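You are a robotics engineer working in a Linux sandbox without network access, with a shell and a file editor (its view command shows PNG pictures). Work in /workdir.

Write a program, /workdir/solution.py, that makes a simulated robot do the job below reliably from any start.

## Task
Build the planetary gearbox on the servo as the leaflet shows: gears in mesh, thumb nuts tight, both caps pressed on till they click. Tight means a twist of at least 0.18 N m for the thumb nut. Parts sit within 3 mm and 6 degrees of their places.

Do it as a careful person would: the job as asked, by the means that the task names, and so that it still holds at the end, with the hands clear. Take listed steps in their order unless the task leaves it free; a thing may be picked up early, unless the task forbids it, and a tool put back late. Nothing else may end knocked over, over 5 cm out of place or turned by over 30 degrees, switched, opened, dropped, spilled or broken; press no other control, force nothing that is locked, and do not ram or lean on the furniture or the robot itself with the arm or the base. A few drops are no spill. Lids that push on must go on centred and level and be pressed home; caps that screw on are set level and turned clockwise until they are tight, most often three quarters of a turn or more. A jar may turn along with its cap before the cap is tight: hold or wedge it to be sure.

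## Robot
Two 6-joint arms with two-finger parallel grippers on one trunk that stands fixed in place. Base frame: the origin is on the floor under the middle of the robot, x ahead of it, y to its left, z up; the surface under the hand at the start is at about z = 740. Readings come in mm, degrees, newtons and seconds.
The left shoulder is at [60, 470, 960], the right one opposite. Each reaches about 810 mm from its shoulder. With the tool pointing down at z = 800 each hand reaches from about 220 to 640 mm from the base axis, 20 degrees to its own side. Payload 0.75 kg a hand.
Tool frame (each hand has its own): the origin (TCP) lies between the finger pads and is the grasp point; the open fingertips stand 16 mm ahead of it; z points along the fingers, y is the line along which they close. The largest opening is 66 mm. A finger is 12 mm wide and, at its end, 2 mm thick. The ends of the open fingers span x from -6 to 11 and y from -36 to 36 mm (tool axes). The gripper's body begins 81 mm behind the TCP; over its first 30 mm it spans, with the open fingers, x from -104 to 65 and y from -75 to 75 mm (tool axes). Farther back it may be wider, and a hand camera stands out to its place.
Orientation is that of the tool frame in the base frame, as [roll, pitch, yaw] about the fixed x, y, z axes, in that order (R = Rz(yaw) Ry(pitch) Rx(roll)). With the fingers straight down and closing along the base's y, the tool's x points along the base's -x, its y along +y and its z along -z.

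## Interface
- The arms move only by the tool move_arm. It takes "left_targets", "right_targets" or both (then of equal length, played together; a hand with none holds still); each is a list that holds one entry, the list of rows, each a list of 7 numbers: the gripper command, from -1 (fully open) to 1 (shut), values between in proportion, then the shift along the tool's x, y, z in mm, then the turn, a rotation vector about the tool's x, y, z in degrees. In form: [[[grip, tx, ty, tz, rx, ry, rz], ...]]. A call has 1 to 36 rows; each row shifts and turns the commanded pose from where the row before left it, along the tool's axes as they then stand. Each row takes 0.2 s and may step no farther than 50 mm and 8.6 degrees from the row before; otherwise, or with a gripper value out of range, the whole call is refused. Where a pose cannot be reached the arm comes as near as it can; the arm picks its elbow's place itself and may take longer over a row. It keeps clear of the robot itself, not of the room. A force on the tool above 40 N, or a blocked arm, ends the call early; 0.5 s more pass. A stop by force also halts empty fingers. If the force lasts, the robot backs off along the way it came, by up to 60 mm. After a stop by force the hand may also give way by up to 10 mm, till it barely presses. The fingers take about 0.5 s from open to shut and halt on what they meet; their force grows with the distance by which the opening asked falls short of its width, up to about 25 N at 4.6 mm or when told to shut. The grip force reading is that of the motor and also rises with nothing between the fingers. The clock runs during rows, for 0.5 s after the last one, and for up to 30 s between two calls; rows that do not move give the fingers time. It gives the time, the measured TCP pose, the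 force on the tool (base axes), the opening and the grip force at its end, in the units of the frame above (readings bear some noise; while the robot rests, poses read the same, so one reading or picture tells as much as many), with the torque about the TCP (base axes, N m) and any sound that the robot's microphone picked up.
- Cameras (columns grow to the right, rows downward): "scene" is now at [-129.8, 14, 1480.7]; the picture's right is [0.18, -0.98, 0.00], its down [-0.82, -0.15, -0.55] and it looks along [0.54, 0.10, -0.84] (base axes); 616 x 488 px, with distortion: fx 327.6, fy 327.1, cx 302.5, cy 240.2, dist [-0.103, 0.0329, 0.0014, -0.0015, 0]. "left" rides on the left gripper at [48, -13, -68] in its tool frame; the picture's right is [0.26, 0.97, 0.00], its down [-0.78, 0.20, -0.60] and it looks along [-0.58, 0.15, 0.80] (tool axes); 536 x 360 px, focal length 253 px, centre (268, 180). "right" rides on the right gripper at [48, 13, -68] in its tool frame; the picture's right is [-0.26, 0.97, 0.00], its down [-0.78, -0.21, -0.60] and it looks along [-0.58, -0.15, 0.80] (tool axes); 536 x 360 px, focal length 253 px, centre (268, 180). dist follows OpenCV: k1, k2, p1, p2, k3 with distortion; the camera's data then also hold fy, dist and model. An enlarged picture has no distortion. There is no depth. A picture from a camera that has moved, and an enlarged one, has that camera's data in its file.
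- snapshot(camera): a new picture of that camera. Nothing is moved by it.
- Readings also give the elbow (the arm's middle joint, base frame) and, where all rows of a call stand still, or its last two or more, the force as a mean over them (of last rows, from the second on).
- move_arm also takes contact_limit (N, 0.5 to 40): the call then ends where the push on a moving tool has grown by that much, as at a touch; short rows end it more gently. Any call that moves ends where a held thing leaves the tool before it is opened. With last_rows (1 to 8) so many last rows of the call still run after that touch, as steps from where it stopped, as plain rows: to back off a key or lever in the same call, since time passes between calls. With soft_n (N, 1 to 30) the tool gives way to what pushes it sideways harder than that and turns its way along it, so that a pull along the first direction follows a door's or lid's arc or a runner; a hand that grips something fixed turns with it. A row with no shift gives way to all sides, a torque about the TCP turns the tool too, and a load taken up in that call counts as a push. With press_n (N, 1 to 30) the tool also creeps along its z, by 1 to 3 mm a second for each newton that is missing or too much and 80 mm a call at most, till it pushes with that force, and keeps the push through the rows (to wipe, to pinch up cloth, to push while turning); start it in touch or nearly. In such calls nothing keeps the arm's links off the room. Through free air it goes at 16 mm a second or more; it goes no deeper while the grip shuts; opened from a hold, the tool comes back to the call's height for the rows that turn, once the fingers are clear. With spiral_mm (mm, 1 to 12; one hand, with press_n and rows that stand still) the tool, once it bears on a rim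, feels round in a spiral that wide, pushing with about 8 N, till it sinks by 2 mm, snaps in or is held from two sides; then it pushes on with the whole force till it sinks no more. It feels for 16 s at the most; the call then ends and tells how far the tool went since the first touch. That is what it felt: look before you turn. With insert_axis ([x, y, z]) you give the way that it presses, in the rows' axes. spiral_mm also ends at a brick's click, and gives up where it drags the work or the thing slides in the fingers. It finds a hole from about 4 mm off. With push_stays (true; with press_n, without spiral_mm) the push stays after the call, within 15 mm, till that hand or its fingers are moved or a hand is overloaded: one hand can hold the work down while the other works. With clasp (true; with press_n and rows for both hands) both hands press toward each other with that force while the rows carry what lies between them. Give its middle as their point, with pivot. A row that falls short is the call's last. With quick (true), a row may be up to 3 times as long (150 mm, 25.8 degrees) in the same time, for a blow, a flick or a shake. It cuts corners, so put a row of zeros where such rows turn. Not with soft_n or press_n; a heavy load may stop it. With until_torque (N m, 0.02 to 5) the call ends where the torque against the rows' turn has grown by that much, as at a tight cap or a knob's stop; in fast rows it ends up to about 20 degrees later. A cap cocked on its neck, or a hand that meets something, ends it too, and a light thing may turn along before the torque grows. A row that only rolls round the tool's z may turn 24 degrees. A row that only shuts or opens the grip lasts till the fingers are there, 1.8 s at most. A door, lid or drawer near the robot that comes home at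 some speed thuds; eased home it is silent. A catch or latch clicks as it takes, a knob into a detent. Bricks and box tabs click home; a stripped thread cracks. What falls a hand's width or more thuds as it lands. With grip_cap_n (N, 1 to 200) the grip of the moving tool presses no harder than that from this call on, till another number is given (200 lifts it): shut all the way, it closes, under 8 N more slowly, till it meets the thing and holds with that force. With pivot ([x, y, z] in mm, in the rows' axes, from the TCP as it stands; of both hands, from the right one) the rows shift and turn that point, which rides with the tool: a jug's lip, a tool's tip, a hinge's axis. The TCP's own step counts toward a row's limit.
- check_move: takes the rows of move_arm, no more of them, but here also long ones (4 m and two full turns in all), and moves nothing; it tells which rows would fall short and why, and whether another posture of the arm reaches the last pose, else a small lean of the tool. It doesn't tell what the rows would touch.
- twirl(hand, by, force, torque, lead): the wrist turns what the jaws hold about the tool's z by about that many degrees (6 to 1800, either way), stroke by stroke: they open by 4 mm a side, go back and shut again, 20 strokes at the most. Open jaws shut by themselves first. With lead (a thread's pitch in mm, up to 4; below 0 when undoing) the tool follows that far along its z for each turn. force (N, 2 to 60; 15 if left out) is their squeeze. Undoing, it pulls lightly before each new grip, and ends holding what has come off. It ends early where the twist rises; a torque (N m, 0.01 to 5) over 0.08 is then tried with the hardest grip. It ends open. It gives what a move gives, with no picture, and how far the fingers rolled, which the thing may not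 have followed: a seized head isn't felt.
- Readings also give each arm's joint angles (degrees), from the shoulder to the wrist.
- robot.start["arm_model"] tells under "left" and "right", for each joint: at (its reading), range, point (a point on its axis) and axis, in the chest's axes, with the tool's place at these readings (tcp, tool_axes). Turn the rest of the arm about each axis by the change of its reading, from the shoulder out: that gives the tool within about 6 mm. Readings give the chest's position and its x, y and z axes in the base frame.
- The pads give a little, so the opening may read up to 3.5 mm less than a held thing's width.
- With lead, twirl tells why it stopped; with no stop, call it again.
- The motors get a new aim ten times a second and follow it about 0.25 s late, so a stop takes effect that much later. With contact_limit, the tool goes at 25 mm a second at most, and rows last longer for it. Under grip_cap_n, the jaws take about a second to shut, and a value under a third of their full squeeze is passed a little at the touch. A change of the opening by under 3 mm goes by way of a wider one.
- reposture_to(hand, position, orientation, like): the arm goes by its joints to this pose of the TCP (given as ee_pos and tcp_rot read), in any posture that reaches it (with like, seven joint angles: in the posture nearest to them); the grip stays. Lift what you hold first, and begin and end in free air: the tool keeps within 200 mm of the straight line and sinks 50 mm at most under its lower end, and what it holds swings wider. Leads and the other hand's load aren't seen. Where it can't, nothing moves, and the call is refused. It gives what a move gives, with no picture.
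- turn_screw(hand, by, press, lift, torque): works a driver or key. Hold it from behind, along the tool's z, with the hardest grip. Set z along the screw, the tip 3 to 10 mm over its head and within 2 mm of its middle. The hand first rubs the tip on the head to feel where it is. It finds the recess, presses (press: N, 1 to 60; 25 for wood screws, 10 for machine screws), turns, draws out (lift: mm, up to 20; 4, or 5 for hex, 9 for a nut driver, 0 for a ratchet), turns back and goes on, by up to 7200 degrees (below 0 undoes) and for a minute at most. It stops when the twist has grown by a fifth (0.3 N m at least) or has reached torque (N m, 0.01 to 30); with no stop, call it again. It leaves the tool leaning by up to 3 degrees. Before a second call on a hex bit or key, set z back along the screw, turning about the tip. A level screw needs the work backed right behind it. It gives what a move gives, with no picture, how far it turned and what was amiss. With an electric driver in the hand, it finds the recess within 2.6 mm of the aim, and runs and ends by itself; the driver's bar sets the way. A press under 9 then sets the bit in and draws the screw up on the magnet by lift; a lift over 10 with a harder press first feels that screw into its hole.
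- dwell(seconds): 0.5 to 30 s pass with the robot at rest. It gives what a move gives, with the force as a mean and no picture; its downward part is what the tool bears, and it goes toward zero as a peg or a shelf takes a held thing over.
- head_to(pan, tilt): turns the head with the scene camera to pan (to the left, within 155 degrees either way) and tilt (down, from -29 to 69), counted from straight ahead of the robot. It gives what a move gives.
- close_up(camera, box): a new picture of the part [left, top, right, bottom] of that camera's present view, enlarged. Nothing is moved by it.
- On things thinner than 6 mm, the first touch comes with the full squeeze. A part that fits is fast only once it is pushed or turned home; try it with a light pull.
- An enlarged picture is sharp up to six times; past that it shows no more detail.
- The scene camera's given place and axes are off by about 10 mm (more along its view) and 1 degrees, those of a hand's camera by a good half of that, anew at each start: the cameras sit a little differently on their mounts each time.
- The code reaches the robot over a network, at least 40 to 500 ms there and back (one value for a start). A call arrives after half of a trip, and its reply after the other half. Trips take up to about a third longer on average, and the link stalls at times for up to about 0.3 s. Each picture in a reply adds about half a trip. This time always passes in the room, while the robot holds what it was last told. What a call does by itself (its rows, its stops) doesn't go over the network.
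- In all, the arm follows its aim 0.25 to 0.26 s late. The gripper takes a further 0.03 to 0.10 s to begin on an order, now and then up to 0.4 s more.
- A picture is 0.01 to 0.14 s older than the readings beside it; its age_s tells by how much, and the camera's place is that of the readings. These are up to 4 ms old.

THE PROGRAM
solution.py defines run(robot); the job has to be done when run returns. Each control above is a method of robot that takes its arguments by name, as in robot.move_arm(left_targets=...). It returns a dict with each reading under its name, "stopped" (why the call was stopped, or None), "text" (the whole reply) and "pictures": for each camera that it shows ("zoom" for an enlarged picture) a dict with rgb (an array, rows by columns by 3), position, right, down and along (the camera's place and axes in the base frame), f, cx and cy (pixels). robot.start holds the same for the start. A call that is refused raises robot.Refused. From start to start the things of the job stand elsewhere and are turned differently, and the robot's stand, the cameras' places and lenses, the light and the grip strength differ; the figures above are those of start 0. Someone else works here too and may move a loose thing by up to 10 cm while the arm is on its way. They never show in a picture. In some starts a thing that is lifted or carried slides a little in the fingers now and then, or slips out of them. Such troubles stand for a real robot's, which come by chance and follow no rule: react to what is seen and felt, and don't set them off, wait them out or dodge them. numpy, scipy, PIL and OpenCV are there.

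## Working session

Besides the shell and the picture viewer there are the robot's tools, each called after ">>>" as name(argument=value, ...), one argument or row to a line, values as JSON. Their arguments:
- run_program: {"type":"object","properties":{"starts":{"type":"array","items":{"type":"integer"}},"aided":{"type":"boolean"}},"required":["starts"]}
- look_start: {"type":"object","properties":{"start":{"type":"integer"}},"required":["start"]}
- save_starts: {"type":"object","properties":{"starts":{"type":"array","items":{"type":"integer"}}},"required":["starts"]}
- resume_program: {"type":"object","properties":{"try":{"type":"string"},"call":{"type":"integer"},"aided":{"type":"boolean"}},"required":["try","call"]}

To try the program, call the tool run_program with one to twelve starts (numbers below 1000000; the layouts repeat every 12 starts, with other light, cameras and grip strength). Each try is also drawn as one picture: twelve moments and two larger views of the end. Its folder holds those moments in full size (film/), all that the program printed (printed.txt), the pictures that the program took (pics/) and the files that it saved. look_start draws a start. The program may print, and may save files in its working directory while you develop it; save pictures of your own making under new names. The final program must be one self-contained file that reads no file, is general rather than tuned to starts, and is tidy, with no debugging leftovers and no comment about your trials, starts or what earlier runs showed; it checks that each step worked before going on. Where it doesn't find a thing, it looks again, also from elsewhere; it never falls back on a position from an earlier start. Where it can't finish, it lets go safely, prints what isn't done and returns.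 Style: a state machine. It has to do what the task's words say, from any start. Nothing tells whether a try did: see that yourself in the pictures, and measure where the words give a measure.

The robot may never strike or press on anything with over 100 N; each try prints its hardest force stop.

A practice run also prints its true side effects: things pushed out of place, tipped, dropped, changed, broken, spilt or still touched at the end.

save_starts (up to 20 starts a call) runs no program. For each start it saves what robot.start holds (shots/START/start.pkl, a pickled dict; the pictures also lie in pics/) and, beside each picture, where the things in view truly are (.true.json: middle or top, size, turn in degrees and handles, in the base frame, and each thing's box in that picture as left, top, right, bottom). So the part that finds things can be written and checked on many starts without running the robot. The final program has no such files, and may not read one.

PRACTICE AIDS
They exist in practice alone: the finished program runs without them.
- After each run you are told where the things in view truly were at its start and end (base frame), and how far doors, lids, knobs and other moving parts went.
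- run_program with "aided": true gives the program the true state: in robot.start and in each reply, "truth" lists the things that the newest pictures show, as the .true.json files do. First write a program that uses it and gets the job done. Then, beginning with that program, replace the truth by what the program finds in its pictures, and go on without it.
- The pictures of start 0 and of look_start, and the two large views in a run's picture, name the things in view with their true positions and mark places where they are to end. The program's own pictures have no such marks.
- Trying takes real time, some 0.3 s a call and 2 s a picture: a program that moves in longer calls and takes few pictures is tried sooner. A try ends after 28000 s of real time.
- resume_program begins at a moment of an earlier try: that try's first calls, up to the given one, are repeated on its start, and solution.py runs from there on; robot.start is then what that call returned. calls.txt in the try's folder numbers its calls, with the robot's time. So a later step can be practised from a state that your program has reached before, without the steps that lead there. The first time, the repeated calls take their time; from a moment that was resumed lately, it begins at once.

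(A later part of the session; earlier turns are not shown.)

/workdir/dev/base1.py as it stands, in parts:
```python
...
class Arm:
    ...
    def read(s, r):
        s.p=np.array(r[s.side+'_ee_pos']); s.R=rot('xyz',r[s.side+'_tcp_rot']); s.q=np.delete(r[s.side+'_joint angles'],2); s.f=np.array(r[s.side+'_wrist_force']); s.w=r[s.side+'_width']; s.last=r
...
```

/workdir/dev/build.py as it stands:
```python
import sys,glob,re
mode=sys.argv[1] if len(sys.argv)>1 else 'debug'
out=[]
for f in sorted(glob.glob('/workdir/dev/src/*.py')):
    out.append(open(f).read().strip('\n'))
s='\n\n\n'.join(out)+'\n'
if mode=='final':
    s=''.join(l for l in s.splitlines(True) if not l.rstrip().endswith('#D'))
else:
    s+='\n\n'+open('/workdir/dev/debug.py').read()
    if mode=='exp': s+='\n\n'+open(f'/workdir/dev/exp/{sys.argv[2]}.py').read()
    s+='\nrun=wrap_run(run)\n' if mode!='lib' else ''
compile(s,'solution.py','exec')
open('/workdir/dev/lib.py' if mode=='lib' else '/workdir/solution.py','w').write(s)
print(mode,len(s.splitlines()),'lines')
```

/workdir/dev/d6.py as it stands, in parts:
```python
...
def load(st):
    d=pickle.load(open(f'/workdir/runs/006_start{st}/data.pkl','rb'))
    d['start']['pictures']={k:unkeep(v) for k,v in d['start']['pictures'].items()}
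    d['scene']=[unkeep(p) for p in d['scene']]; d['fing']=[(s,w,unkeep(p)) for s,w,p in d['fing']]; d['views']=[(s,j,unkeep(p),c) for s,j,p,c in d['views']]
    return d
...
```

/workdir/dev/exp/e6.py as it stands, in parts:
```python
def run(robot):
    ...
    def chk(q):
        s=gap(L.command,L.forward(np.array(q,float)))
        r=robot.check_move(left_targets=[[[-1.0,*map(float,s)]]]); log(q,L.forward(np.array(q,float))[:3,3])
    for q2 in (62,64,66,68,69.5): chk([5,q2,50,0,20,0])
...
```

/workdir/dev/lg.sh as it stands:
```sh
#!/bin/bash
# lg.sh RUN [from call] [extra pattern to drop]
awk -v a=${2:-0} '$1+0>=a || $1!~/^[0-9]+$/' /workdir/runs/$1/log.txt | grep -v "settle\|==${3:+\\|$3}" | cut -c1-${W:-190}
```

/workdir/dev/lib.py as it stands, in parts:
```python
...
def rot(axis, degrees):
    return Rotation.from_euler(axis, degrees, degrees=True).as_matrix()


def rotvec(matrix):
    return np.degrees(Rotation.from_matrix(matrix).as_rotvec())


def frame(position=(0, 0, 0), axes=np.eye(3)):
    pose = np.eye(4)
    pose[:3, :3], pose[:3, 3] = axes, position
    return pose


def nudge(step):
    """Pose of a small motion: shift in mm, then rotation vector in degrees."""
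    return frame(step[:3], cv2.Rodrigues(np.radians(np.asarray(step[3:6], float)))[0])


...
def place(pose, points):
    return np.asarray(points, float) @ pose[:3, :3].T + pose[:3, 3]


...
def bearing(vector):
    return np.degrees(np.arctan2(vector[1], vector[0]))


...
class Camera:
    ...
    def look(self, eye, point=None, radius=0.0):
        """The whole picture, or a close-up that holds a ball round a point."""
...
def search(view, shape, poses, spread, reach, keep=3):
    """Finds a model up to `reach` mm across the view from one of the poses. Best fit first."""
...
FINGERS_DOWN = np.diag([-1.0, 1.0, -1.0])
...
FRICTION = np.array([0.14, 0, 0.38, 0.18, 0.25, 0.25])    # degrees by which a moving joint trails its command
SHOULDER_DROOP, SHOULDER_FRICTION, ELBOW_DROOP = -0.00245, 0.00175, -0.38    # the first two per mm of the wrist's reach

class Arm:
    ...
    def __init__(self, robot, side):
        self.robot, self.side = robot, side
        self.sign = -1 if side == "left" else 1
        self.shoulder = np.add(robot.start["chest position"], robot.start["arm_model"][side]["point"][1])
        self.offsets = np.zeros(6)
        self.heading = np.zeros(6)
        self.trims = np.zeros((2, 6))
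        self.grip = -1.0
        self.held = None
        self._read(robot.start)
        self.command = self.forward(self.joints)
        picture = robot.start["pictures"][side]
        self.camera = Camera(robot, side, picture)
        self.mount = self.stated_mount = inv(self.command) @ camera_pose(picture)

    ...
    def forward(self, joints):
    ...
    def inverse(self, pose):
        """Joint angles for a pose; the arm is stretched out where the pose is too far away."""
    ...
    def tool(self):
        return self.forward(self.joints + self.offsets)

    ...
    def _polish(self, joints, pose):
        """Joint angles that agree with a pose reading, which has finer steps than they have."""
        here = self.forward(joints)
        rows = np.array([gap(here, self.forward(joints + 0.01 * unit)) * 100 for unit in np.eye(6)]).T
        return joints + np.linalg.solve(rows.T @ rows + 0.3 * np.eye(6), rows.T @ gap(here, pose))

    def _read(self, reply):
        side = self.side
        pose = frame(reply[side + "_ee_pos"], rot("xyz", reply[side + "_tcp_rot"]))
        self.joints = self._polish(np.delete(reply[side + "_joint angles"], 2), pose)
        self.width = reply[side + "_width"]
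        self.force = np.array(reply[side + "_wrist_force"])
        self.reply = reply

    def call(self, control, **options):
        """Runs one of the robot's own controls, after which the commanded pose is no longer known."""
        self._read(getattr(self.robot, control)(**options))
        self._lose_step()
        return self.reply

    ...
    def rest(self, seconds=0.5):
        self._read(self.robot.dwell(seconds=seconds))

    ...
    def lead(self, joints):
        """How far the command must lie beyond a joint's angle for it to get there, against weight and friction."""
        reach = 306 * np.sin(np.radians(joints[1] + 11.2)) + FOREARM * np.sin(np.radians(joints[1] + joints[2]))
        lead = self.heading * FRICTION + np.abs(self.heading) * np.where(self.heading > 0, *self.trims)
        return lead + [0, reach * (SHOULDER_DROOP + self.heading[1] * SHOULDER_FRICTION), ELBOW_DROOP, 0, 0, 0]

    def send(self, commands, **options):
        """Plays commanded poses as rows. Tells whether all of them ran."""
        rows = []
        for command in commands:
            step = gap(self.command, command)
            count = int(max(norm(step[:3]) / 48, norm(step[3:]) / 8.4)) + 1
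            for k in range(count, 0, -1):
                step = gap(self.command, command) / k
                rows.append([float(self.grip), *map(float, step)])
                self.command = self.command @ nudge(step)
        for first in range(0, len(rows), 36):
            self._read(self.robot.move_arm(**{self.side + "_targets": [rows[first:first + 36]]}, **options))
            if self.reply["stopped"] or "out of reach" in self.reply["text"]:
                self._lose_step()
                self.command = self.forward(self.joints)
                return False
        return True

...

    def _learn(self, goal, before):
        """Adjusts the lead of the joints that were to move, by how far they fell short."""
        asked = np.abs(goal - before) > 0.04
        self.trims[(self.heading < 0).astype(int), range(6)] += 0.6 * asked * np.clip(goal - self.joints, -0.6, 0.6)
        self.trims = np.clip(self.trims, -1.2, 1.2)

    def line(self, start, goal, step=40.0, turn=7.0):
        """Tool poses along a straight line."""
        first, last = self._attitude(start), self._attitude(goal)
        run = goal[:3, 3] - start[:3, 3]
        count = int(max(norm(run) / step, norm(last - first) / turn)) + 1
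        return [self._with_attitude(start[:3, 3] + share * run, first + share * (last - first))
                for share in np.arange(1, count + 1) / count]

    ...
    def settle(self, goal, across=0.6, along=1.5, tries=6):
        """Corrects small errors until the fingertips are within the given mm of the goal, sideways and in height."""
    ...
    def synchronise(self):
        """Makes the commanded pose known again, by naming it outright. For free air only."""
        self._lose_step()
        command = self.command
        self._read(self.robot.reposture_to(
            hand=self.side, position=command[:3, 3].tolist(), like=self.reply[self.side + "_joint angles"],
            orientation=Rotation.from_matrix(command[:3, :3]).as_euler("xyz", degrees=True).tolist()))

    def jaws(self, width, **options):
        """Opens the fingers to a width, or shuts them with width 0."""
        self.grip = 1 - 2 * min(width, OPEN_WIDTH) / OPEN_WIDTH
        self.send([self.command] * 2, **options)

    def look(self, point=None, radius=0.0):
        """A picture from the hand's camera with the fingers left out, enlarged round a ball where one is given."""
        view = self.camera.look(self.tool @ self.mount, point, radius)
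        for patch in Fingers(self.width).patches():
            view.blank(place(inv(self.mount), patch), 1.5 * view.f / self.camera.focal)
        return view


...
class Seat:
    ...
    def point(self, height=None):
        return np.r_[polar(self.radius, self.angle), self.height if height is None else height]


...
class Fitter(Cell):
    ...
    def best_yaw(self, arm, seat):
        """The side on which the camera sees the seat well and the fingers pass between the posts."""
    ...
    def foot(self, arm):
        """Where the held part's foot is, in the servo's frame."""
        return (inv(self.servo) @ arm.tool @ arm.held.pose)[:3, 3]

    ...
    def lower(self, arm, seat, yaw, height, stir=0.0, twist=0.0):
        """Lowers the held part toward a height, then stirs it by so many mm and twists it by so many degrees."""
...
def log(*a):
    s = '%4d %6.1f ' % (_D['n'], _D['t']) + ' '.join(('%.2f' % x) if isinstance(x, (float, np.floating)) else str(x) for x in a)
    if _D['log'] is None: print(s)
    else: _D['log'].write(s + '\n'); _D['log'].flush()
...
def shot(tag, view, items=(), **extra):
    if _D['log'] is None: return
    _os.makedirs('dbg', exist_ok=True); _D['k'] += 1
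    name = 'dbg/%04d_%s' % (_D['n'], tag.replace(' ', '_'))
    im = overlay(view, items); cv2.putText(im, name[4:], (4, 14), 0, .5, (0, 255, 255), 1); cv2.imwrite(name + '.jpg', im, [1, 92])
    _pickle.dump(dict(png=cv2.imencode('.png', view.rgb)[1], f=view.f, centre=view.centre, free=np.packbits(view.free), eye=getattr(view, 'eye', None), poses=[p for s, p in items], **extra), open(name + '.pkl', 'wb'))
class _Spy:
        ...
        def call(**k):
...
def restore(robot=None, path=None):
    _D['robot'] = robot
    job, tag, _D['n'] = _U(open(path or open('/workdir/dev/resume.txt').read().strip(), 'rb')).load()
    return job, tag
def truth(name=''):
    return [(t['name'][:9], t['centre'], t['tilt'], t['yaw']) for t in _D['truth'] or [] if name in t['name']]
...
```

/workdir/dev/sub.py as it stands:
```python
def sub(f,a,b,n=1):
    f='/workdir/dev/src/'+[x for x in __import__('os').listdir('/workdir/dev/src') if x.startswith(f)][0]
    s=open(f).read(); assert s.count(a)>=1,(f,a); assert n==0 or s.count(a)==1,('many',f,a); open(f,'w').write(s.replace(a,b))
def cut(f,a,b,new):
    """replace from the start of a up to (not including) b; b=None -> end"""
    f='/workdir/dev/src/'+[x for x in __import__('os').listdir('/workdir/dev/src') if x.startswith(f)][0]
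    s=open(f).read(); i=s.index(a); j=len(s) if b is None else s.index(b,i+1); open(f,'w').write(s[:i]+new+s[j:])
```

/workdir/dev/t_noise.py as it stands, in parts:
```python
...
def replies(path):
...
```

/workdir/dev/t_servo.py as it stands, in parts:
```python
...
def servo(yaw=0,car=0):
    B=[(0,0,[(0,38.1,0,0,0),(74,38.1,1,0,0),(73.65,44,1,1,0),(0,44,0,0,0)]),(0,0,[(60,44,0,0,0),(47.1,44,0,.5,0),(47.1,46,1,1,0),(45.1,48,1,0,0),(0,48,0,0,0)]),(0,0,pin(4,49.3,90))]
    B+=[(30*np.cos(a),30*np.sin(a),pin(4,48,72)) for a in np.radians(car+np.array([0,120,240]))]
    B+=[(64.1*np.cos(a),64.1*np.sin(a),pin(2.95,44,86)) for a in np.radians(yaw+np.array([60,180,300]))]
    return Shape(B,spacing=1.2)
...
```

>>> resume_program(
  try="016_start0",
  call=490,
  aided=true,
)

```text
start 0: the program ran to its end; ended at 1045 s after 9 calls; force stops 0; side effects: gb ring is still touched; gb spacer1 is still touched; gb nut1 is still touched; picture: runs/017_start0/film.png
truly, at the start (base frame, mm): gearbox servo middle [540.0, 120.0, 794.0], turned -90.0 degrees; ring gear middle [594.0, 287.0, 758.0], turned -74.0 degrees; flanged bush middle [575.0, 384.0, 760.0], turned 61.0 degrees; planet gear middle [661.0, 434.0, 760.0], turned 39.0 degrees; flanged bush middle [401.0, 37.0, 760.0], turned 143.0 degrees; planet gear middle [503.0, 389.0, 760.0], turned -86.0 degrees; flanged bush middle [419.0, 191.0, 760.0], turned 179.0 degrees; planet gear middle [301.0, 177.0, 751.0], turned 35.0 degrees; sun gear middle [331.0, 268.0, 755.0], turned 149.0 degrees; spacer sleeve middle [334.0, -185.0, 755.0], turned -152.0 degrees; spacer sleeve middle [324.0, 46.0, 755.0], turned 76.0 degrees; spacer sleeve middle [405.0, -172.0, 764.0], turned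 -119.0 degrees; gearbox cover middle [609.0, -134.0, 760.0], turned -93.0 degrees; magnet cap middle [355.0, 209.0, 747.0], turned -4.0 degrees; thumb nut middle [481.0, 308.0, 756.0], turned 139.0 degrees; thumb nut middle [348.0, -45.0, 747.0], turned 89.0 degrees
truly, at the end (base frame, mm): gearbox servo middle [474.0, 166.0, 794.0], turned -80.0 degrees; ring gear middle [474.0, 169.0, 803.0], turned -58.0 degrees; flanged bush middle [455.0, 189.0, 808.0], turned -156.0 degrees; planet gear middle [464.0, 139.0, 810.0], turned -125.0 degrees; flanged bush middle [464.0, 139.0, 808.0], turned 73.0 degrees; planet gear middle [503.0, 173.0, 809.0], turned -86.0 degrees; flanged bush middle [504.0, 172.0, 808.0], turned -146.0 degrees; planet gear middle [456.0, 189.0, 809.0], turned 176.0 degrees; sun gear middle [475.0, 166.0, 813.0], turned 157.0 degrees; spacer sleeve middle [411.0, 156.0, 808.0], turned 111.0 degrees; spacer sleeve middle [496.0, 226.0, 808.0], turned -156.0 degrees; spacer sleeve middle [515.0, 117.0, 808.0], turned -95.0 degrees; gearbox cover middle [604.0, -137.0, 760.0], turned -96.0 degrees; magnet cap middle [474.0, 166.0, 836.0], turned -66.0 degrees; thumb nut middle [483.0, 307.0, 756.0], turned 139.0 degrees; thumb nut middle [496.0, 226.0, 834.0], turned -5.0 degrees
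```

```bash
cd /workdir/dev; cut -c1-600 ../runs/017_start0/log.txt | grep -v "^right_\|^chest\|^head" | head -70; python3 dm.py 3 1 '017_start0/dbg/*nut.jpg'; cat dm.py
```

```text
 490    0.0 -120 [-0.65  0.16 88.93] [28.09 35.45 75.98  3.61 67.77 94.55]
 491  869.5 lower thumb nut 87 0.00 foot [-0.53  1.08 85.28] lean 0.26 [0.4 0.  1.8] 24.60
 492  870.9 lower thumb nut 84 0.00 foot [-0.35  0.96 85.17] lean 0.24 [-3.7  2.   6.8] 24.60
 493  872.6 lower thumb nut 81 0.00 foot [ 0.19  1.11 84.82] lean 0.09 [-5.7  3.4  9.1] 24.60
 493  872.6 [('gearbox s', [475.0, 164.0, 794.0], 0, -84.0), ('ring gear', [475.0, 164.0, 802.0], 0, -57.0), ('flanged b', [457.0, 188.0, 808.0], 0, -159.0), ('planet ge', [463.0, 136.0, 809.0], 0, -111.0), ('flanged b', [463.0, 136.0, 808.0], 0, 69.0), ('planet ge', [505.0, 168.0, 809.0], 0, -79.0), ('planet ge', [457.0, 188.0, 809.0], 0, -169.0), ('sun gear', [475.0, 164.0, 813.0], 0, 138.0), ('spacer sl', [411.0, 157.0, 808.0], 0, 108.0), ('spacer sl', [500.0, 222.0, 808.0], 0, -161.0), ('spacer sl', [513.0, 112.0, 808.0], 0, -98.0), ('gearbox c', [604.0, -137.0, 760.0], 0, -96.0), ('magnet
 494  913.1   >> twirl fingers rolled: 720.0 | strokes: 5
 494  913.1 time_s: 913.1
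left_ee_pos: [500.2, 222.2, 854.7]
left_tcp_rot: [-179.3, 3.3, 69.9]
left_wrist_force: [-3.2, 1.9, 0.6]
left_mean force: [-2.81, 1.45, 0.05]
left_moment: [-0.06, -0.04, 0.07]
left_width: 40.1
left_grasp_force: 0.1
left_joint angles: [28.0, 36.7, 0.0, 75.0, 3.6, 68.6, -83.5]
left_elbow: [260.1, 362.0, 1165.6]
fingers rolled: 720.0
strokes: 5
 494  913.1 foot [ 0.68  2.52 82.74] [ 28.04  36.73  74.95   3.63  68.58 -83.44]
 495  913.1 [('gearbox s', [475.0, 164.0, 794.0], 0, -84.0), ('ring gear', [475.0, 164.0, 802.0], 0, -57.0), ('flanged b', [457.0, 188.0, 808.0], 0, -159.0), ('planet ge', [463.0, 136.0, 809.0], 0, -111.0), ('flanged b', [463.0, 136.0, 808.0], 0, 69.0), ('planet ge', [505.0, 167.0, 809.0], 0, -79.0), ('flanged b', [505.0, 167.0, 808.0], 0, -137.0), ('planet ge', [457.0, 188.0, 809.0], 0, -169.0), ('sun gear', [475.0, 164.0, 813.0], 0, 138.0), ('spacer sl', [412.0, 157.0, 808.0], 0, 108.0), ('spacer sl', [501.0, 222.0, 808.0], 0, -161.0), ('spacer sl', [513.0, 112.0, 808.0], 0, -98.0), ('gearbo
 495  913.1 == tw
 496  968.6   >> twirl fingers rolled: 720.0 | strokes: 5
 496  968.6 time_s: 968.6
left_ee_pos: [498.3, 223.6, 840.0]
left_tcp_rot: [-178.3, 3.6, 72.6]
left_wrist_force: [-2.6, 1.4, 0.7]
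left_mean force: [-1.91, 0.72, -0.77]
left_moment: [-0.05, -0.07, -0.02]
left_width: 59.5
left_grasp_force: 0.2
left_joint angles: [27.8, 38.0, 0.0, 75.7, 4.1, 67.4, -81.2]
left_elbow: [266.7, 362.3, 1160.2]
fingers rolled: 720.0
strokes: 5
 496  968.6 foot [-1.67  4.15 67.94] [ 27.82  38.01  75.69   4.14  67.38 -81.25]
 497  968.6 [('gearbox s', [475.0, 165.0, 794.0], 0, -83.0), ('ring gear', [474.0, 165.0, 802.0], 0, -56.0), ('flanged b', [457.0, 189.0, 808.0], 0, -158.0), ('planet ge', [463.0, 137.0, 809.0], 0, -110.0), ('flanged b', [463.0, 137.0, 808.0], 0, 70.0), ('planet ge', [504.0, 169.0, 809.0], 0, -78.0), ('flanged b', [505.0, 169.0, 808.0], 0, -136.0), ('planet ge', [456.0, 189.0, 809.0], 0, -168.0), ('sun gear', [475.0, 165.0, 813.0], 0, 139.0), ('spacer sl', [412.0, 157.0, 808.0], 0, 109.0), ('spacer sl', [499.0, 224.0, 808.0], 0, -160.0), ('spacer sl', [513.0, 114.0, 808.0], 0, -97.0), ('gearbo
 497  968.6 == tw
 498 1044.6   >> twirl fingers rolled: 610.0 | strokes: 4 | stopped: the grip shut on nothing
 498 1044.6 time_s: 1044.6
left_ee_pos: [497.7, 221.8, 822.9]
left_tcp_rot: [-170.5, -4.1, -176.2]
left_wrist_force: [1.7, -0.7, -1.1]
left_mean force: [2.46, -1.84, 1.71]
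left_moment: [-0.15, -0.06, -0.08]
left_width: 25.8
left_grasp_force: 14.5
left_joint angles: [25.5, 38.2, 0.0, 79.4, 11.7, 61.7, 24.2]
left_elbow: [269.6, 372.5, 1158.4]
fingers rolled: 610.0
strokes: 4
stopped: the grip shut on nothing
 498 1044.6 foot [-6.93 -1.31 49.16] [25.49 38.27 79.42 11.68 61.69 24.15]
 499 1044.6 [('gearbox s', [474.0, 166.0, 794.0], 0, -80.0), ('ring gear', [474.0, 169.0, 803.0], 2, -58.0), ('flanged b', [455.0, 189.0, 808.0], 0, -156.0), ('planet ge', [464.0, 139.0, 810.0], 0, -125.0), ('flanged b', [464.0, 139.0, 808.0], 0, 73.0), ('planet ge', [503.0, 173.0, 809.0], 0, -86.0), ('flanged b', [504.0, 172.0, 808.0], 0, -146.0), ('planet ge', [456.0, 189.0, 809.0], 0, 176.0), ('sun gear', [475.0, 166.0, 813.0], 0, 158.0), ('spacer sl', [411.0, 156.0, 808.0], 0, 111.0), ('spacer sl', [496.0, 226.0, 808.0], 1, -156.0), ('spacer sl', [515.0, 117.0, 808.0], 0, -95.0), ('gearbox
 499 1044.6 == tw
 499 1044.6 real 436 s, cpu 0 s
3
import sys,glob
from mont import *
fs=[f for a in sys.argv[3:] for f in sorted(glob.glob('/workdir/runs/'+a))]; print(len(fs))
mont([cv2.imread(f) for f in fs[:30]],int(sys.argv[1]),scale=float(sys.argv[2]))
```

View /workdir/runs/017_start0/film.png

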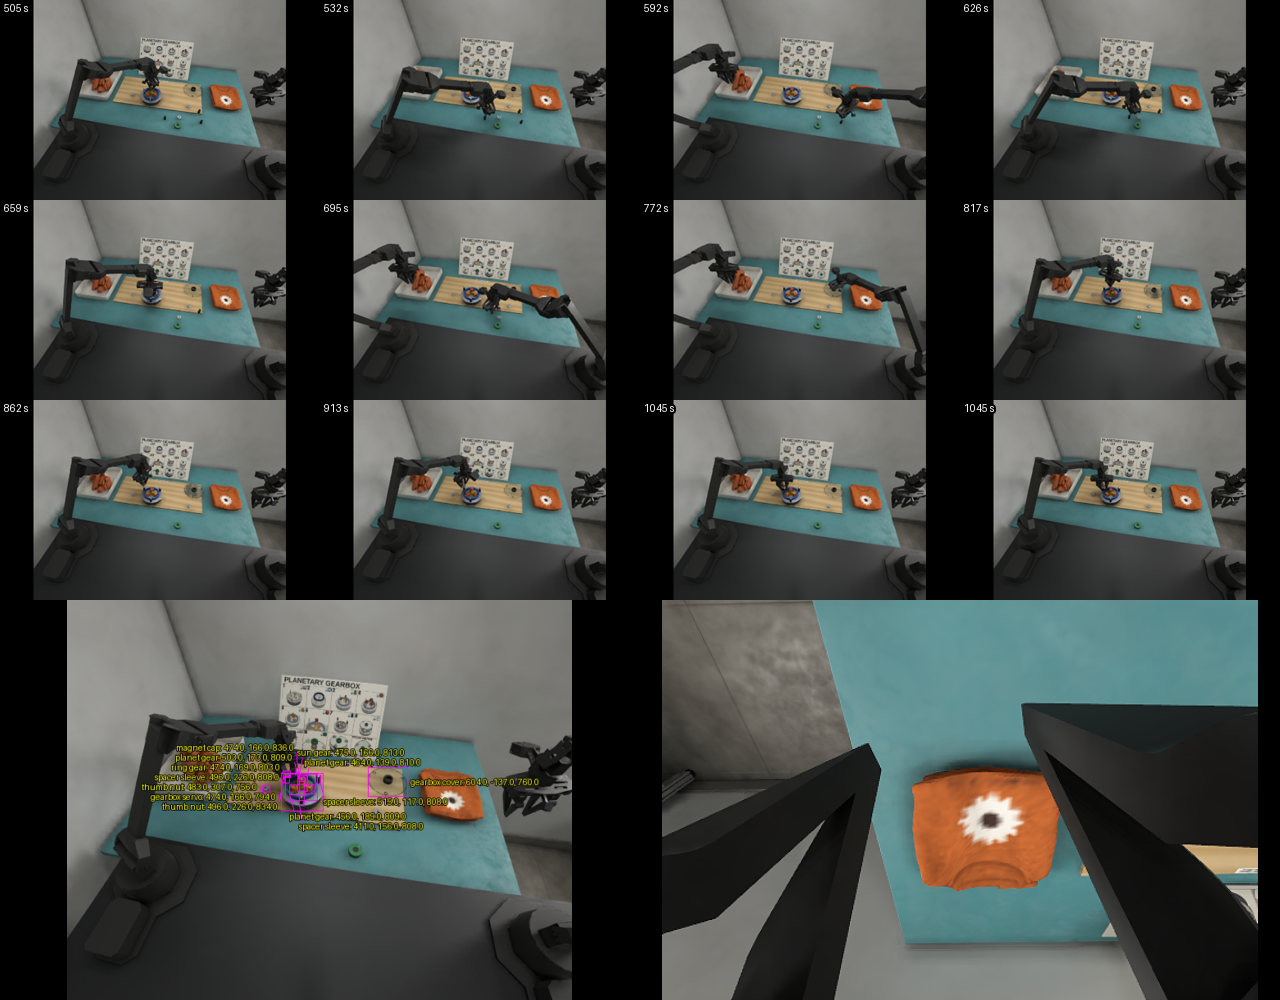

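```bash
cd /workdir/dev; grep -o "^ *[0-9]* *[0-9.]* \|('thumb nut', [^)]*)" ../runs/017_start0/log.txt | tr '\n' ' '; echo; ls ../runs/017_start0 ../runs/017_start0/film; cat ../runs/017_start0/calls.txt | tail -12
```

```text
 490    0.0   491  869.5   492  870.9   493  872.6   493  872.6  ('thumb nut', [483.0, 307.0, 756.0], 0, 139.0) ('thumb nut', [501.0, 222.0, 840.0], 0, -147.0) ('thumb nut', [444.0, -102.0, 756.0], 0, -1.0)  494  913.1   494  913.1   494  913.1   495  913.1  ('thumb nut', [483.0, 307.0, 756.0], 0, 139.0) ('thumb nut', [501.0, 222.0, 838.0], 0, -137.0)  495  913.1   496  968.6   496  968.6   496  968.6   497  968.6  ('thumb nut', [483.0, 307.0, 756.0], 0, 139.0) ('thumb nut', [500.0, 224.0, 836.0], 0, -124.0)  497  968.6   498 1044.6   498 1044.6   498 1044.6   499 1044.6  ('thumb nut', [483.0, 307.0, 756.0], 0, 139.0) ('thumb nut', [496.0, 226.0, 834.0], 0, -6.0)  499 1044.6   499 1044.6  
../runs/017_start0:
calls.txt
ck
dbg
film
film.png
log.txt
pics
printed.txt
replies.txt
solution.py

../runs/017_start0/film:
00_505s.png
01_532s.png
02_592s.png
03_626s.png
04_659s.png
05_695s.png
06_772s.png
07_817s.png
08_862s.png
09_913s.png
10_1045s.png
11_1045s.png
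488 865.9 s move_arm
489 867.0 s move_arm
490 868.2 s move_arm
491 869.5 s move_arm
492 870.9 s move_arm
493 872.6 s move_arm
494 913.1 s twirl
495 913.3 s close_up
496 968.6 s twirl
497 968.8 s close_up
498 1044.6 s twirl
499 1044.8 s close_up
```

View /tmp/m.png

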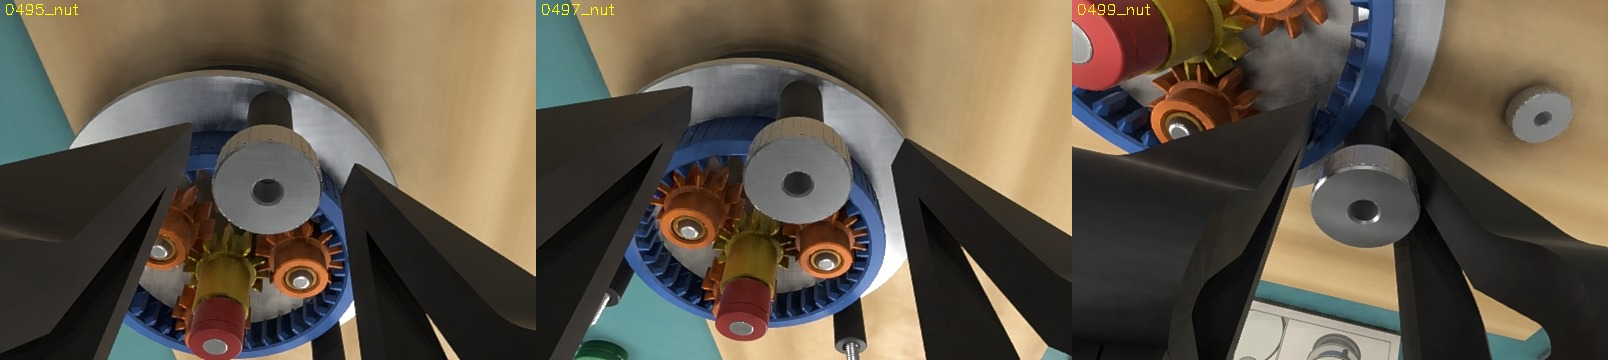

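```bash
cd /workdir/dev
python3 build.py lib; cat > t_stiff.py <<'EOF'
from lib import *
import re,ast
c,tag=restore(None,'/workdir/runs/016_start0/ck/490.pkl'); L=c.left
txt=open('/workdir/runs/016_start0/replies.txt').read()
blocks=re.split(r'\n(?=\d+ \w+ \{)',txt)
cmd=None
for b in blocks[:12]:
    h=b.split('\n')[0]; n=int(h.split()[0])
    if 'move_arm' not in h: continue
    rows=ast.literal_eval(h[h.index('{'):])['left_targets'][0]
    g=lambda k: np.array(ast.literal_eval(re.search(k+r': (\[.*?\])',b).group(1)))
    pose=frame(g('left_ee_pos'),rot('xyz',g('left_tcp_rot'))); q=L._polish(np.delete(g('left_joint angles'),2),pose)
    if cmd is None: cmd=L.forward(q); q0=q
    else:
        for r in rows: cmd=cmd@nudge(r[1:])
    F=g('left_mean force'); M=g('left_moment')
    J=np.array([np.r_[(L.forward(q+.01*u)[:3,3]-pose[:3,3]*0-L.forward(q)[:3,3])/1000, np.radians(rotvec(L.forward(q+.01*u)[:3,:3]@L.forward(q)[:3,:3].T))]/np.radians(.01) for u in np.eye(6)])
    tau=J@np.r_[F,M]
    print(n,'e',L.inverse(cmd)-q,'tau',tau,F,M)
EOF
python3 t_stiff.py; python3 - <<'EOF'
import json,glob
f=glob.glob('/workdir/shots/0/pics/*scene*.true.json')[0]
d=json.load(open(f)); print(type(d)); print([t for t in (d if isinstance(d,list) else d.get('things',d)) if 'nut' in str(t) or 'cap' in str(t)][:3])
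EOF
```

```text
lib 1730 lines
290 e [ 0.  0. -0. -0.  0.  0.] tau [-0.06 -0.42 -0.31 -0.02 -0.01 -0.03] [ 0.46 -0.1   0.87] [ 0.03  0.07 -0.04]
291 e [ 0.06 -0.03 -0.18 -0.04  0.27  0.43] tau [-0.01 -0.47 -0.22  0.01  0.07 -0.01] [0.   0.08 1.05] [ 0.03  0.06 -0.02]
292 e [ 0.12  0.16 -0.17 -0.11  0.09  0.13] tau [ 0.09 -3.65 -1.66  0.11  0.34  0.01] [-0.99  0.52  7.64] [0.12 0.12 0.  ]
293 e [ 0.43  0.44  0.12 -0.16 -0.48 -0.2 ] tau [-0.18 -4.37 -1.07  0.03  1.1   0.05] [-3.95  3.29  9.84] [0.1  0.1  0.04]
294 e [ 0.47  0.74  0.35  0.06 -0.97  0.1 ] tau [-0.15 -6.25 -1.58  0.    1.53  0.  ] [-5.55  4.52 14.01] [ 0.17  0.12 -0.01]
295 e [ 0.45  0.93  0.31 -0.12 -0.59  0.14] tau [-0.38 -6.95 -2.48  0.01  1.08  0.04] [-3.72  3.62 14.9 ] [0.15 0.12 0.03]
296 e [ 0.39  1.25  0.39 -0.31 -0.83 -0.28] tau [-0.17 -9.47 -3.33  0.25  1.46  0.09] [-5.7   4.5  20.25] [0.08 0.18 0.07]
297 e [ 0.05  1.62  0.53 -0.14 -1.24 -0.1 ] tau [ -0.02 -10.7   -2.94   0.09   2.39  -0.01] [-8.97  6.81 23.81] [ 0.31  0.22 -0.03]
298 e [ 0.04  1.94  0.7  -0.43 -1.49  0.16] tau [  0.31 -13.18  -3.43   0.3    3.13   0.04] [-12.02   8.21  29.58] [0.37 0.36 0.  ]
299 e [ 0.02  2.33  0.82 -0.31 -1.33 -0.37] tau [  0.   -15.73  -4.93   0.36   3.04   0.08] [-11.33   8.35  34.51] [0.39 0.52 0.03]
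<class 'dict'>
[{'name': 'magnet cap', 'centre': [355.0, 209.0, 747.0], 'size': [18.0, 18.0, 14.0], 'yaw': -4.0, 'tilt': 0, 'foot_top_z': [740.0, 753.0], 'box': [262, 224, 268, 232]}, {'name': 'thumb nut', 'centre': [481.0, 308.0, 756.0], 'size': [26.0, 26.0, 14.0], 'yaw': 139.0, 'tilt': 0, 'foot_top_z': [749.0, 763.0], 'box': [238, 183, 248, 191]}, {'name': 'thumb nut', 'centre': [348.0, -45.0, 747.0], 'size': [26.0, 26.0, 14.0], 'yaw': 89.0, 'tilt': 0, 'foot_top_z': [740.0, 754.0], 'box': [351, 238, 361, 248]}]Traceback (most recent call last):
  File "/workdir/dev/t_stiff.py", line 16, in <module>
    F=g('left_mean force'); M=g('left_moment')
  File "/workdir/dev/t_stiff.py", line 11, in <lambda>
    g=lambda k: np.array(ast.literal_eval(re.search(k+r': (\[.*?\])',b).group(1)))
                                          ^^^^^^^^^^^^^^^^^^^^^^^^^^^^^^^^^^^
AttributeError: 'NoneType' object has no attribute 'group'
```

```bash
cd /workdir/dev; python3 - <<'EOF'
from sub import *
sub('40','''SHOULDER_DROOP, SHOULDER''','''GIVE = np.array([0, 0.18, 0.28, 0, 0, 0])                 # degrees by which a joint yields to 1 N m
SHOULDER_DROOP, SHOULDER''')
sub('40','''        self.held = None
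        self._read(robot.start)''','''        self.held = None
        self.sounds = []
        self._read(robot.start)''')
sub('40','''        self.reply = reply
''','''        self.twist = self.tool[:3, 2] @ reply[side + "_moment"]
        self.sounds += [line for line in reply["text"].splitlines() if line.startswith("heard")]
        self.reply = reply
''')
sub('40','''        for first in range(0, len(rows), 36):
            self._read(self.robot.move_arm(''','''        return self._play(rows, **options)

    def _play(self, rows, **options):
        for first in range(0, len(rows), 36):
            self._read(self.robot.move_arm(''')
sub('40','''    def _learn(self''','''    def roll(self, degrees, rate=24.0, **options):
        """Turns the hand about its own axis by `rate` degrees a row. Tells whether all rows ran."""
        count = int(abs(degrees) / rate) + 1
        self.command = self.command @ nudge([0, 0, 0, 0, 0, degrees])
        return self._play([[float(self.grip), 0, 0, 0, 0, 0, float(degrees / count)]] * count, **options)

    def press(self, newtons):
        """Pushes straight down on what the tool touches, by bending the joints that bear such a force."""
        levers = np.array([self.tool[2, 3] - self.forward(self.joints + self.offsets + 0.01 * unit)[2, 3] for unit in np.eye(6)])
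        bend = GIVE * newtons * levers / 1000 / np.radians(0.01)
        self.heading[1:3] = 1
        start = self.inverse(self.command)
        goal = np.where(GIVE > 0, self.joints + self.lead(self.joints) + bend, start)
        return self.send([self.forward(start + (goal - start) * share) for share in (0.25, 0.5, 0.75, 1, 1, 1)])

    def _learn(self''')
EOF
cat > exp/e9.py <<'EOF'
def run(robot):
    c,tag=restore(robot); L=c.left; L.sounds=[]; seat=c.todo[0]; yaw=c.best_yaw(L,seat)
    nut=lambda: [t for t in truth('nut') if t[1][2]>800]+truth('servo')
    c.lower(L,seat,yaw,84)
    L.press(6); log('pressed',c.foot(L)-seat.point(0),L.force)
    grip=L.held.pose
    height=84.0
    for k in range(14):
        q=L.joints[5]; t0=L.twist
        ok=L.roll(q+160,until_torque=0.15)
        log('stroke',k,ok,q-L.joints[5],'twist',t0,L.twist,L.force,L.width,(inv(c.servo)@L.tool)[:3,3]-seat.point(20.5))
        height-=(q-L.joints[5])/360
        if k==0: axis=place(L.tool@grip,(0,0,0))
        L.jaws(36)
        if not ok: L.synchronise()
        L.roll(L.joints[5]-(160 if ok else 0))
        goal=frame(np.r_[axis[:2],c.servo[2,3]+height+20],rot('z',bearing((L.tool[:3,:3]@FINGERS_DOWN)[:,0]))@FINGERS_DOWN)
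        L.settle(goal,1.0,1.2,3)
        if k%3==0 or not ok:
            v=L.look(place(c.servo,seat.point(90)),45); shot('nut',v); log(height,nut())
        L.jaws(0); log('grip',L.width,L.twist,L.force)
        if not ok: break
    for k in range(3):
        q=L.joints[5]; t0=L.twist
        ok=L.roll(90,rate=3,until_torque=0.3+.1*k)
        log('tight',ok,q-L.joints[5],'twist',t0,L.twist,L.force,L.width)
        L.rest(); log(L.twist)
        L.jaws(36);  v=L.look(place(c.servo,seat.point(90)),45); shot('nut',v); log(height,nut()); L.synchronise(); L.roll(L.joints[5]-60)
        goal=frame(np.r_[axis[:2],c.servo[2,3]+height+20],rot('z',bearing((L.tool[:3,:3]@FINGERS_DOWN)[:,0]))@FINGERS_DOWN)
        L.settle(goal,1.0,1.2,3); L.jaws(0)
    r=L.call('twirl',hand='left',by=200,force=15,torque=0.3,lead=1.0)
    v=L.look(place(c.servo,seat.point(90)),45); shot('nut',v); log(height,nut(),L.width,(inv(c.servo)@L.tool)[:3,3]-seat.point(20.5))
EOF
python3 build.py exp e9
```

```text
exp 1788 lines
```

>>> resume_program(
  try="016_start0",
  call=490,
  aided=true,
)

```text
start 0: the program ran to its end; ended at 999 s after 73 calls; force stops 0; side effects: none; picture: runs/018_start0/film.png
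truly, at the start (base frame, mm): gearbox servo middle [540.0, 120.0, 794.0], turned -90.0 degrees; ring gear middle [594.0, 287.0, 758.0], turned -74.0 degrees; flanged bush middle [575.0, 384.0, 760.0], turned 61.0 degrees; planet gear middle [661.0, 434.0, 760.0], turned 39.0 degrees; flanged bush middle [401.0, 37.0, 760.0], turned 143.0 degrees; planet gear middle [503.0, 389.0, 760.0], turned -86.0 degrees; flanged bush middle [419.0, 191.0, 760.0], turned 179.0 degrees; planet gear middle [301.0, 177.0, 751.0], turned 35.0 degrees; sun gear middle [331.0, 268.0, 755.0], turned 149.0 degrees; spacer sleeve middle [334.0, -185.0, 755.0], turned -152.0 degrees; spacer sleeve middle [324.0, 46.0, 755.0], turned 76.0 degrees; spacer sleeve middle [405.0, -172.0, 764.0], turned -119.0 degrees; gearbox cover middle [609.0, -134.0, 760.0], turned -93.0 degrees; magnet cap middle [355.0, 209.0, 747.0], turned -4.0 degrees; thumb nut middle [481.0, 308.0, 756.0], turned 139.0 degrees; thumb nut middle [348.0, -45.0, 747.0], turned 89.0 degrees
truly, at the end (base frame, mm): gearbox servo middle [487.0, 171.0, 794.0], turned -94.0 degrees; ring gear middle [486.0, 171.0, 802.0], turned -67.0 degrees; flanged bush middle [473.0, 198.0, 808.0], turned -169.0 degrees; planet gear middle [470.0, 147.0, 809.0], turned -122.0 degrees; planet gear middle [516.0, 169.0, 809.0], turned -89.0 degrees; flanged bush middle [516.0, 169.0, 808.0], turned -147.0 degrees; planet gear middle [473.0, 198.0, 809.0], turned -180.0 degrees; sun gear middle [486.0, 171.0, 813.0], turned 127.0 degrees; spacer sleeve middle [423.0, 176.0, 808.0], turned 97.0 degrees; spacer sleeve middle [522.0, 224.0, 808.0], turned -172.0 degrees; spacer sleeve middle [514.0, 114.0, 808.0], turned -107.0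 degrees; gearbox cover middle [605.0, -138.0, 760.0], turned -96.0 degrees; magnet cap middle [487.0, 171.0, 836.0], turned -79.0 degrees; thumb nut middle [486.0, 306.0, 756.0], turned 139.0 degrees; thumb nut middle [522.0, 224.0, 834.0], turned -157.0 degrees; thumb nut middle [445.0, -103.0, 756.0], turned -2.0 degrees
```

```bash
cd /workdir/dev; W=230 ./lg.sh 018_start0; python3 dm.py 4 0.7 '018_start0/dbg/*nut.jpg'
```

```text
 491  870.0 lower thumb nut 84 0.00 foot [-0.25  0.9  85.06] lean 0.23 [-1.4  0.8  9.4] 24.60
 492  871.9 pressed [-0.    0.79 84.84] [-1.7  1.1 12.8]
 493  874.8 stroke 0 True 254.69 twist -0.05 -0.00 [ 0.5 -0.5 10.4] 24.60 [-0.56  1.15 84.01]
 497  880.8 83.29 [('thumb nut', [501.0, 222.0, 839.0], 0, -42.0), ('gearbox s', [475.0, 164.0, 794.0], 0, -84.0)]
 498  882.5 grip 24.60 -0.01 [ 2.  -1.9 -0.3]
 499  886.0 stroke 1 True 317.75 twist -0.01 -0.07 [-1.  -1.  -0.6] 23.90 [-1.59  1.8  82.29]
 503  893.3 grip 25.00 0.04 [-3.5  0.7  3.9]
 504  896.8 stroke 2 True 318.56 twist 0.04 -0.01 [-1.7  0.3  1.4] 25.00 [ 0.21  2.   79.99]
 509  905.2 grip 25.20 0.01 [-4.1  2.4  0.2]
 510  908.9 stroke 3 True 319.93 twist 0.01 -0.01 [ 2.7 -0.5 -0.7] 24.00 [ 3.39  2.1  79.39]
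 516  917.1 80.64 [('thumb nut', [502.0, 224.0, 837.0], 0, 94.0), ('gearbox s', [476.0, 166.0, 794.0], 0, -84.0)]
 517  918.7 grip 24.40 -0.02 [-3.1  3.1 -0.5]
 518  922.3 stroke 4 True 319.06 twist -0.02 -0.02 [-4.7  1.6  1.3] 24.30 [ 0.58  2.5  77.06]
 523  930.7 grip 24.80 0.00 [ 4.5 -2.4 -0.7]
 524  934.2 stroke 5 True 318.79 twist 0.00 -0.05 [ 2.4 -1.2 -0.3] 24.80 [ 0.49  3.93 79.81]
 529  942.6 grip 24.20 0.02 [ 7.  -3.3  1.1]
 530  946.6   >> move_arm stopped in row 14 (left hand): the torque grew by the amount asked; the commanded pose is now the measured one
 530  946.6 stroke 6 False 317.65 twist 0.02 0.01 [ 1.5 -0.6 -0.2] 24.10 [ 1.8   7.   78.95]
 537  954.3 77.98 [('thumb nut', [500.0, 229.0, 834.0], 0, -135.0), ('gearbox s', [476.0, 169.0, 794.0], 0, -82.0)]
 538  956.0 grip 24.20 0.06 [-5.   3.4  0.6]
 539  966.1 tight True 89.75 twist 0.06 0.04 [-6.2  1.6 10.3] 20.00
 540  967.4 -0.06
 542  968.7 77.98 [('thumb nut', [503.0, 229.0, 834.0], 0, -145.0), ('gearbox s', [477.0, 170.0, 794.0], 0, -84.0)]
 546  976.4   >> move_arm stopped in row 8 (left hand): the torque grew by the amount asked; the commanded pose is now the measured one
 546  976.4 tight False 15.94 twist 0.03 -0.01 [-1.2  0.9  1.8] 23.20
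 547  977.6 0.04
 549  978.9 77.98 [('thumb nut', [509.0, 227.0, 834.0], 0, -150.0), ('gearbox s', [480.0, 170.0, 794.0], 0, -87.0)]
 554  988.8   >> move_arm stopped in row 18 (left hand): the held thing left the tool; the commanded pose is now the measured one
 554  988.8 tight False 49.20 twist -0.07 -0.00 [-1.6 -0.1  2.3] 0.00
 555  990.0 0.03
 557  991.4 77.98 [('thumb nut', [522.0, 224.0, 834.0], 0, -157.0), ('gearbox s', [487.0, 171.0, 794.0], 0, -94.0)]
 562  998.7   >> twirl fingers rolled: 0.0 | strokes: 0 | stopped: the jaws are shut, and hold nothing
 563  998.7 77.98 [('thumb nut', [522.0, 224.0, 834.0], 0, -157.0), ('gearbox s', [487.0, 171.0, 794.0], 0, -94.0)] 0.20 [ 1.56  0.52 78.53]
 563  998.7 real 307 s, cpu 0 s
7
```

View /tmp/m.png

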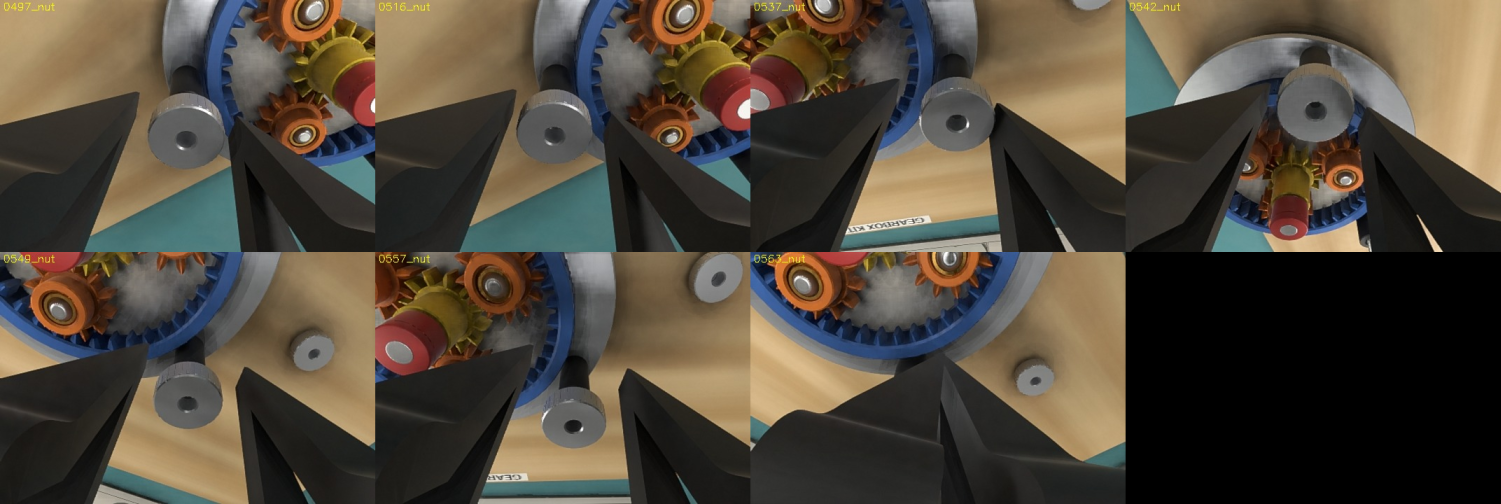

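```bash
cd /workdir/dev; grep -A12 "^530 \|^539 \|^546 \|^554 " ../runs/018_start0/replies.txt | grep "moment\|angles\|mean force\|stopped\|width"; grep settle ../runs/018_start0/log.txt | head -30 | cut -c1-150
```

```text
left_moment: [-0.01, 0.09, -0.01]
left_width: 24.1
left_joint angles: [26.9, 35.6, 0.0, 78.0, 4.8, 65.1, -158.1]
left_moment: [0.03, 0.05, -0.04]
left_width: 20.0
left_joint angles: [28.7, 36.1, 0.0, 77.5, 5.3, 65.5, -89.2]
left_moment: [0.05, -0.01, 0.01]
left_width: 23.2
left_joint angles: [27.4, 35.9, 0.0, 77.5, 4.7, 65.1, 43.9]
left_moment: [0.03, -0.04, 0.0]
left_width: 0.0
left_joint angles: [27.1, 36.4, 0.0, 76.7, 4.6, 65.8, 10.8]
 495  879.6    settle [-4.36  2.5  -7.11] 1.79 [-0.38 -0.73 -0.17  0.98 -0.64 -0.76] [-1  1  1  1 -1  1]
 496  880.8    settle [-0.88  0.5  -1.33] 0.21 [-0.03 -0.05 -0.19  0.09  0.05 -0.01] [-1 -1 -1  1 -1 -1]
 501  890.8    settle [-0.86  0.78  2.18] 0.21 [ 0.09  0.5  -0.45 -0.15  0.11  0.15] [-1 -1 -1  1 -1 -1]
 502  892.0    settle [-0.55  0.65 -1.04] 0.35 [ 0.12  0.13 -0.45 -0.22  0.41 -0.06] [-1  1 -1  1 -1 -1]
 506  901.7    settle [-1.16  1.69 -4.3 ] 0.50 [ 0.15 -0.35 -0.25 -0.1   0.12  0.18] [-1  1 -1  1 -1 -1]
 507  902.8    settle [-1.19  1.15  0.07] 0.35 [ 0.13  0.14 -0.25 -0.2  -0.12  0.02] [ 1 -1 -1  1 -1 -1]
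 508  903.9    settle [-1.03 -0.16 -0.31] 0.27 [-0.04  0.03 -0.11 -0.08 -0.06 -0.22] [ 1  1 -1  1 -1 -1]
 512  913.7    settle [-0.77 -1.28 -2.43] 0.23 [-0.13 -0.33  0.1  -0.11  0.03 -0.09] [ 1  1 -1  1 -1 -1]
 513  914.8    settle [-0.58  1.93  2.05] 0.48 [ 0.25  0.35 -0.21 -0.23 -0.26 -0.08] [-1 -1  1  1 -1 -1]
 514  916.0    settle [-1.73  0.66  1.18] 0.25 [ 0.01  0.3  -0.3  -0.1  -0.2  -0.07] [ 1  1 -1  1 -1 -1]
 515  917.1    settle [-1.63  0.61 -2.01] 0.50 [ 0.01 -0.17 -0.1  -0.1  -0.2  -0.07] [ 1  1 -1  1 -1 -1]
 520  927.1    settle [ 0.7  -0.53 -2.23] 0.34 [-0.   -0.59  0.61 -0.03 -0.36  0.01] [ 1  1 -1  1 -1 -1]
 521  928.2    settle [-0.03 -0.7  -1.84] 0.49 [-0.03 -0.54  0.61 -0.1  -0.54 -0.1 ] [ 1 -1  1  1 -1 -1]
 522  929.4    settle [ 0.27 -0.73  0.93] 0.15 [ 0.   -0.01  0.2  -0.15 -0.16  0.06] [-1 -1  1  1 -1 -1]
 526  939.1    settle [-0.84  2.59  2.25] 0.10 [ 0.26  0.56 -0.54 -0.11 -0.01  0.3 ] [-1 -1  1  1 -1 -1]
 527  940.2    settle [ 1.27  0.36 -2.49] 0.21 [ 0.17 -0.46  0.33 -0.16  0.02  0.13] [ 1  1 -1  1 -1 -1]
 528  941.3    settle [0.73 0.2  1.02] 0.22 [ 0.11 -0.08  0.37 -0.13 -0.37  0.01] [ 1 -1  1  1 -1 -1]
 533  951.0    settle [1.14 5.61 1.13] 0.19 [ 0.65  0.53 -0.73 -0.05  0.38  0.67] [0 0 0 0 0 0]
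 534  952.1    settle [ 0.08 -1.34 -0.53] 0.22 [-0.2  -0.09  0.05  0.18  0.17 -0.21] [ 1  1 -1  0  0  1]
 535  953.2    settle [-1.93  1.47 -0.25] 0.43 [ 0.05  0.38 -0.75 -0.03  0.3  -0.36] [-1 -1  1  0  0  1]
 536  954.3    settle [-1.71  1.04 -0.16] 0.42 [ 0.02  0.39 -0.75 -0.03  0.4  -0.38] [ 1  1 -1  0  0  1]
 544  972.1    settle [0.58 0.31 0.8 ] 0.27 [-0.05  0.06  0.05  0.27 -0.02 -0.15] [0 0 0 0 0 0]
 551  981.1    settle [0.4  1.51 1.17] 0.09 [ 0.14  0.16 -0.04  0.1  -0.13  0.1 ] [0 0 0 0 0 0]
 552  982.2    settle [0.95 0.17 0.82] 0.54 [ 0.07  0.17 -0.15 -0.01  0.33 -0.33] [ 1  1 -1  0  0  0]
 559  994.0    settle [2.64 3.5  0.99] 0.32 [ 0.43 -0.25  0.65  0.17 -0.69  0.36] [0 0 0 0 0 0]
 560  995.1    settle [ 0.95 -0.19 -0.12] 0.25 [-0.05 -0.17  0.29  0.22 -0.1   0.01] [ 1 -1  1  0 -1  0]
```

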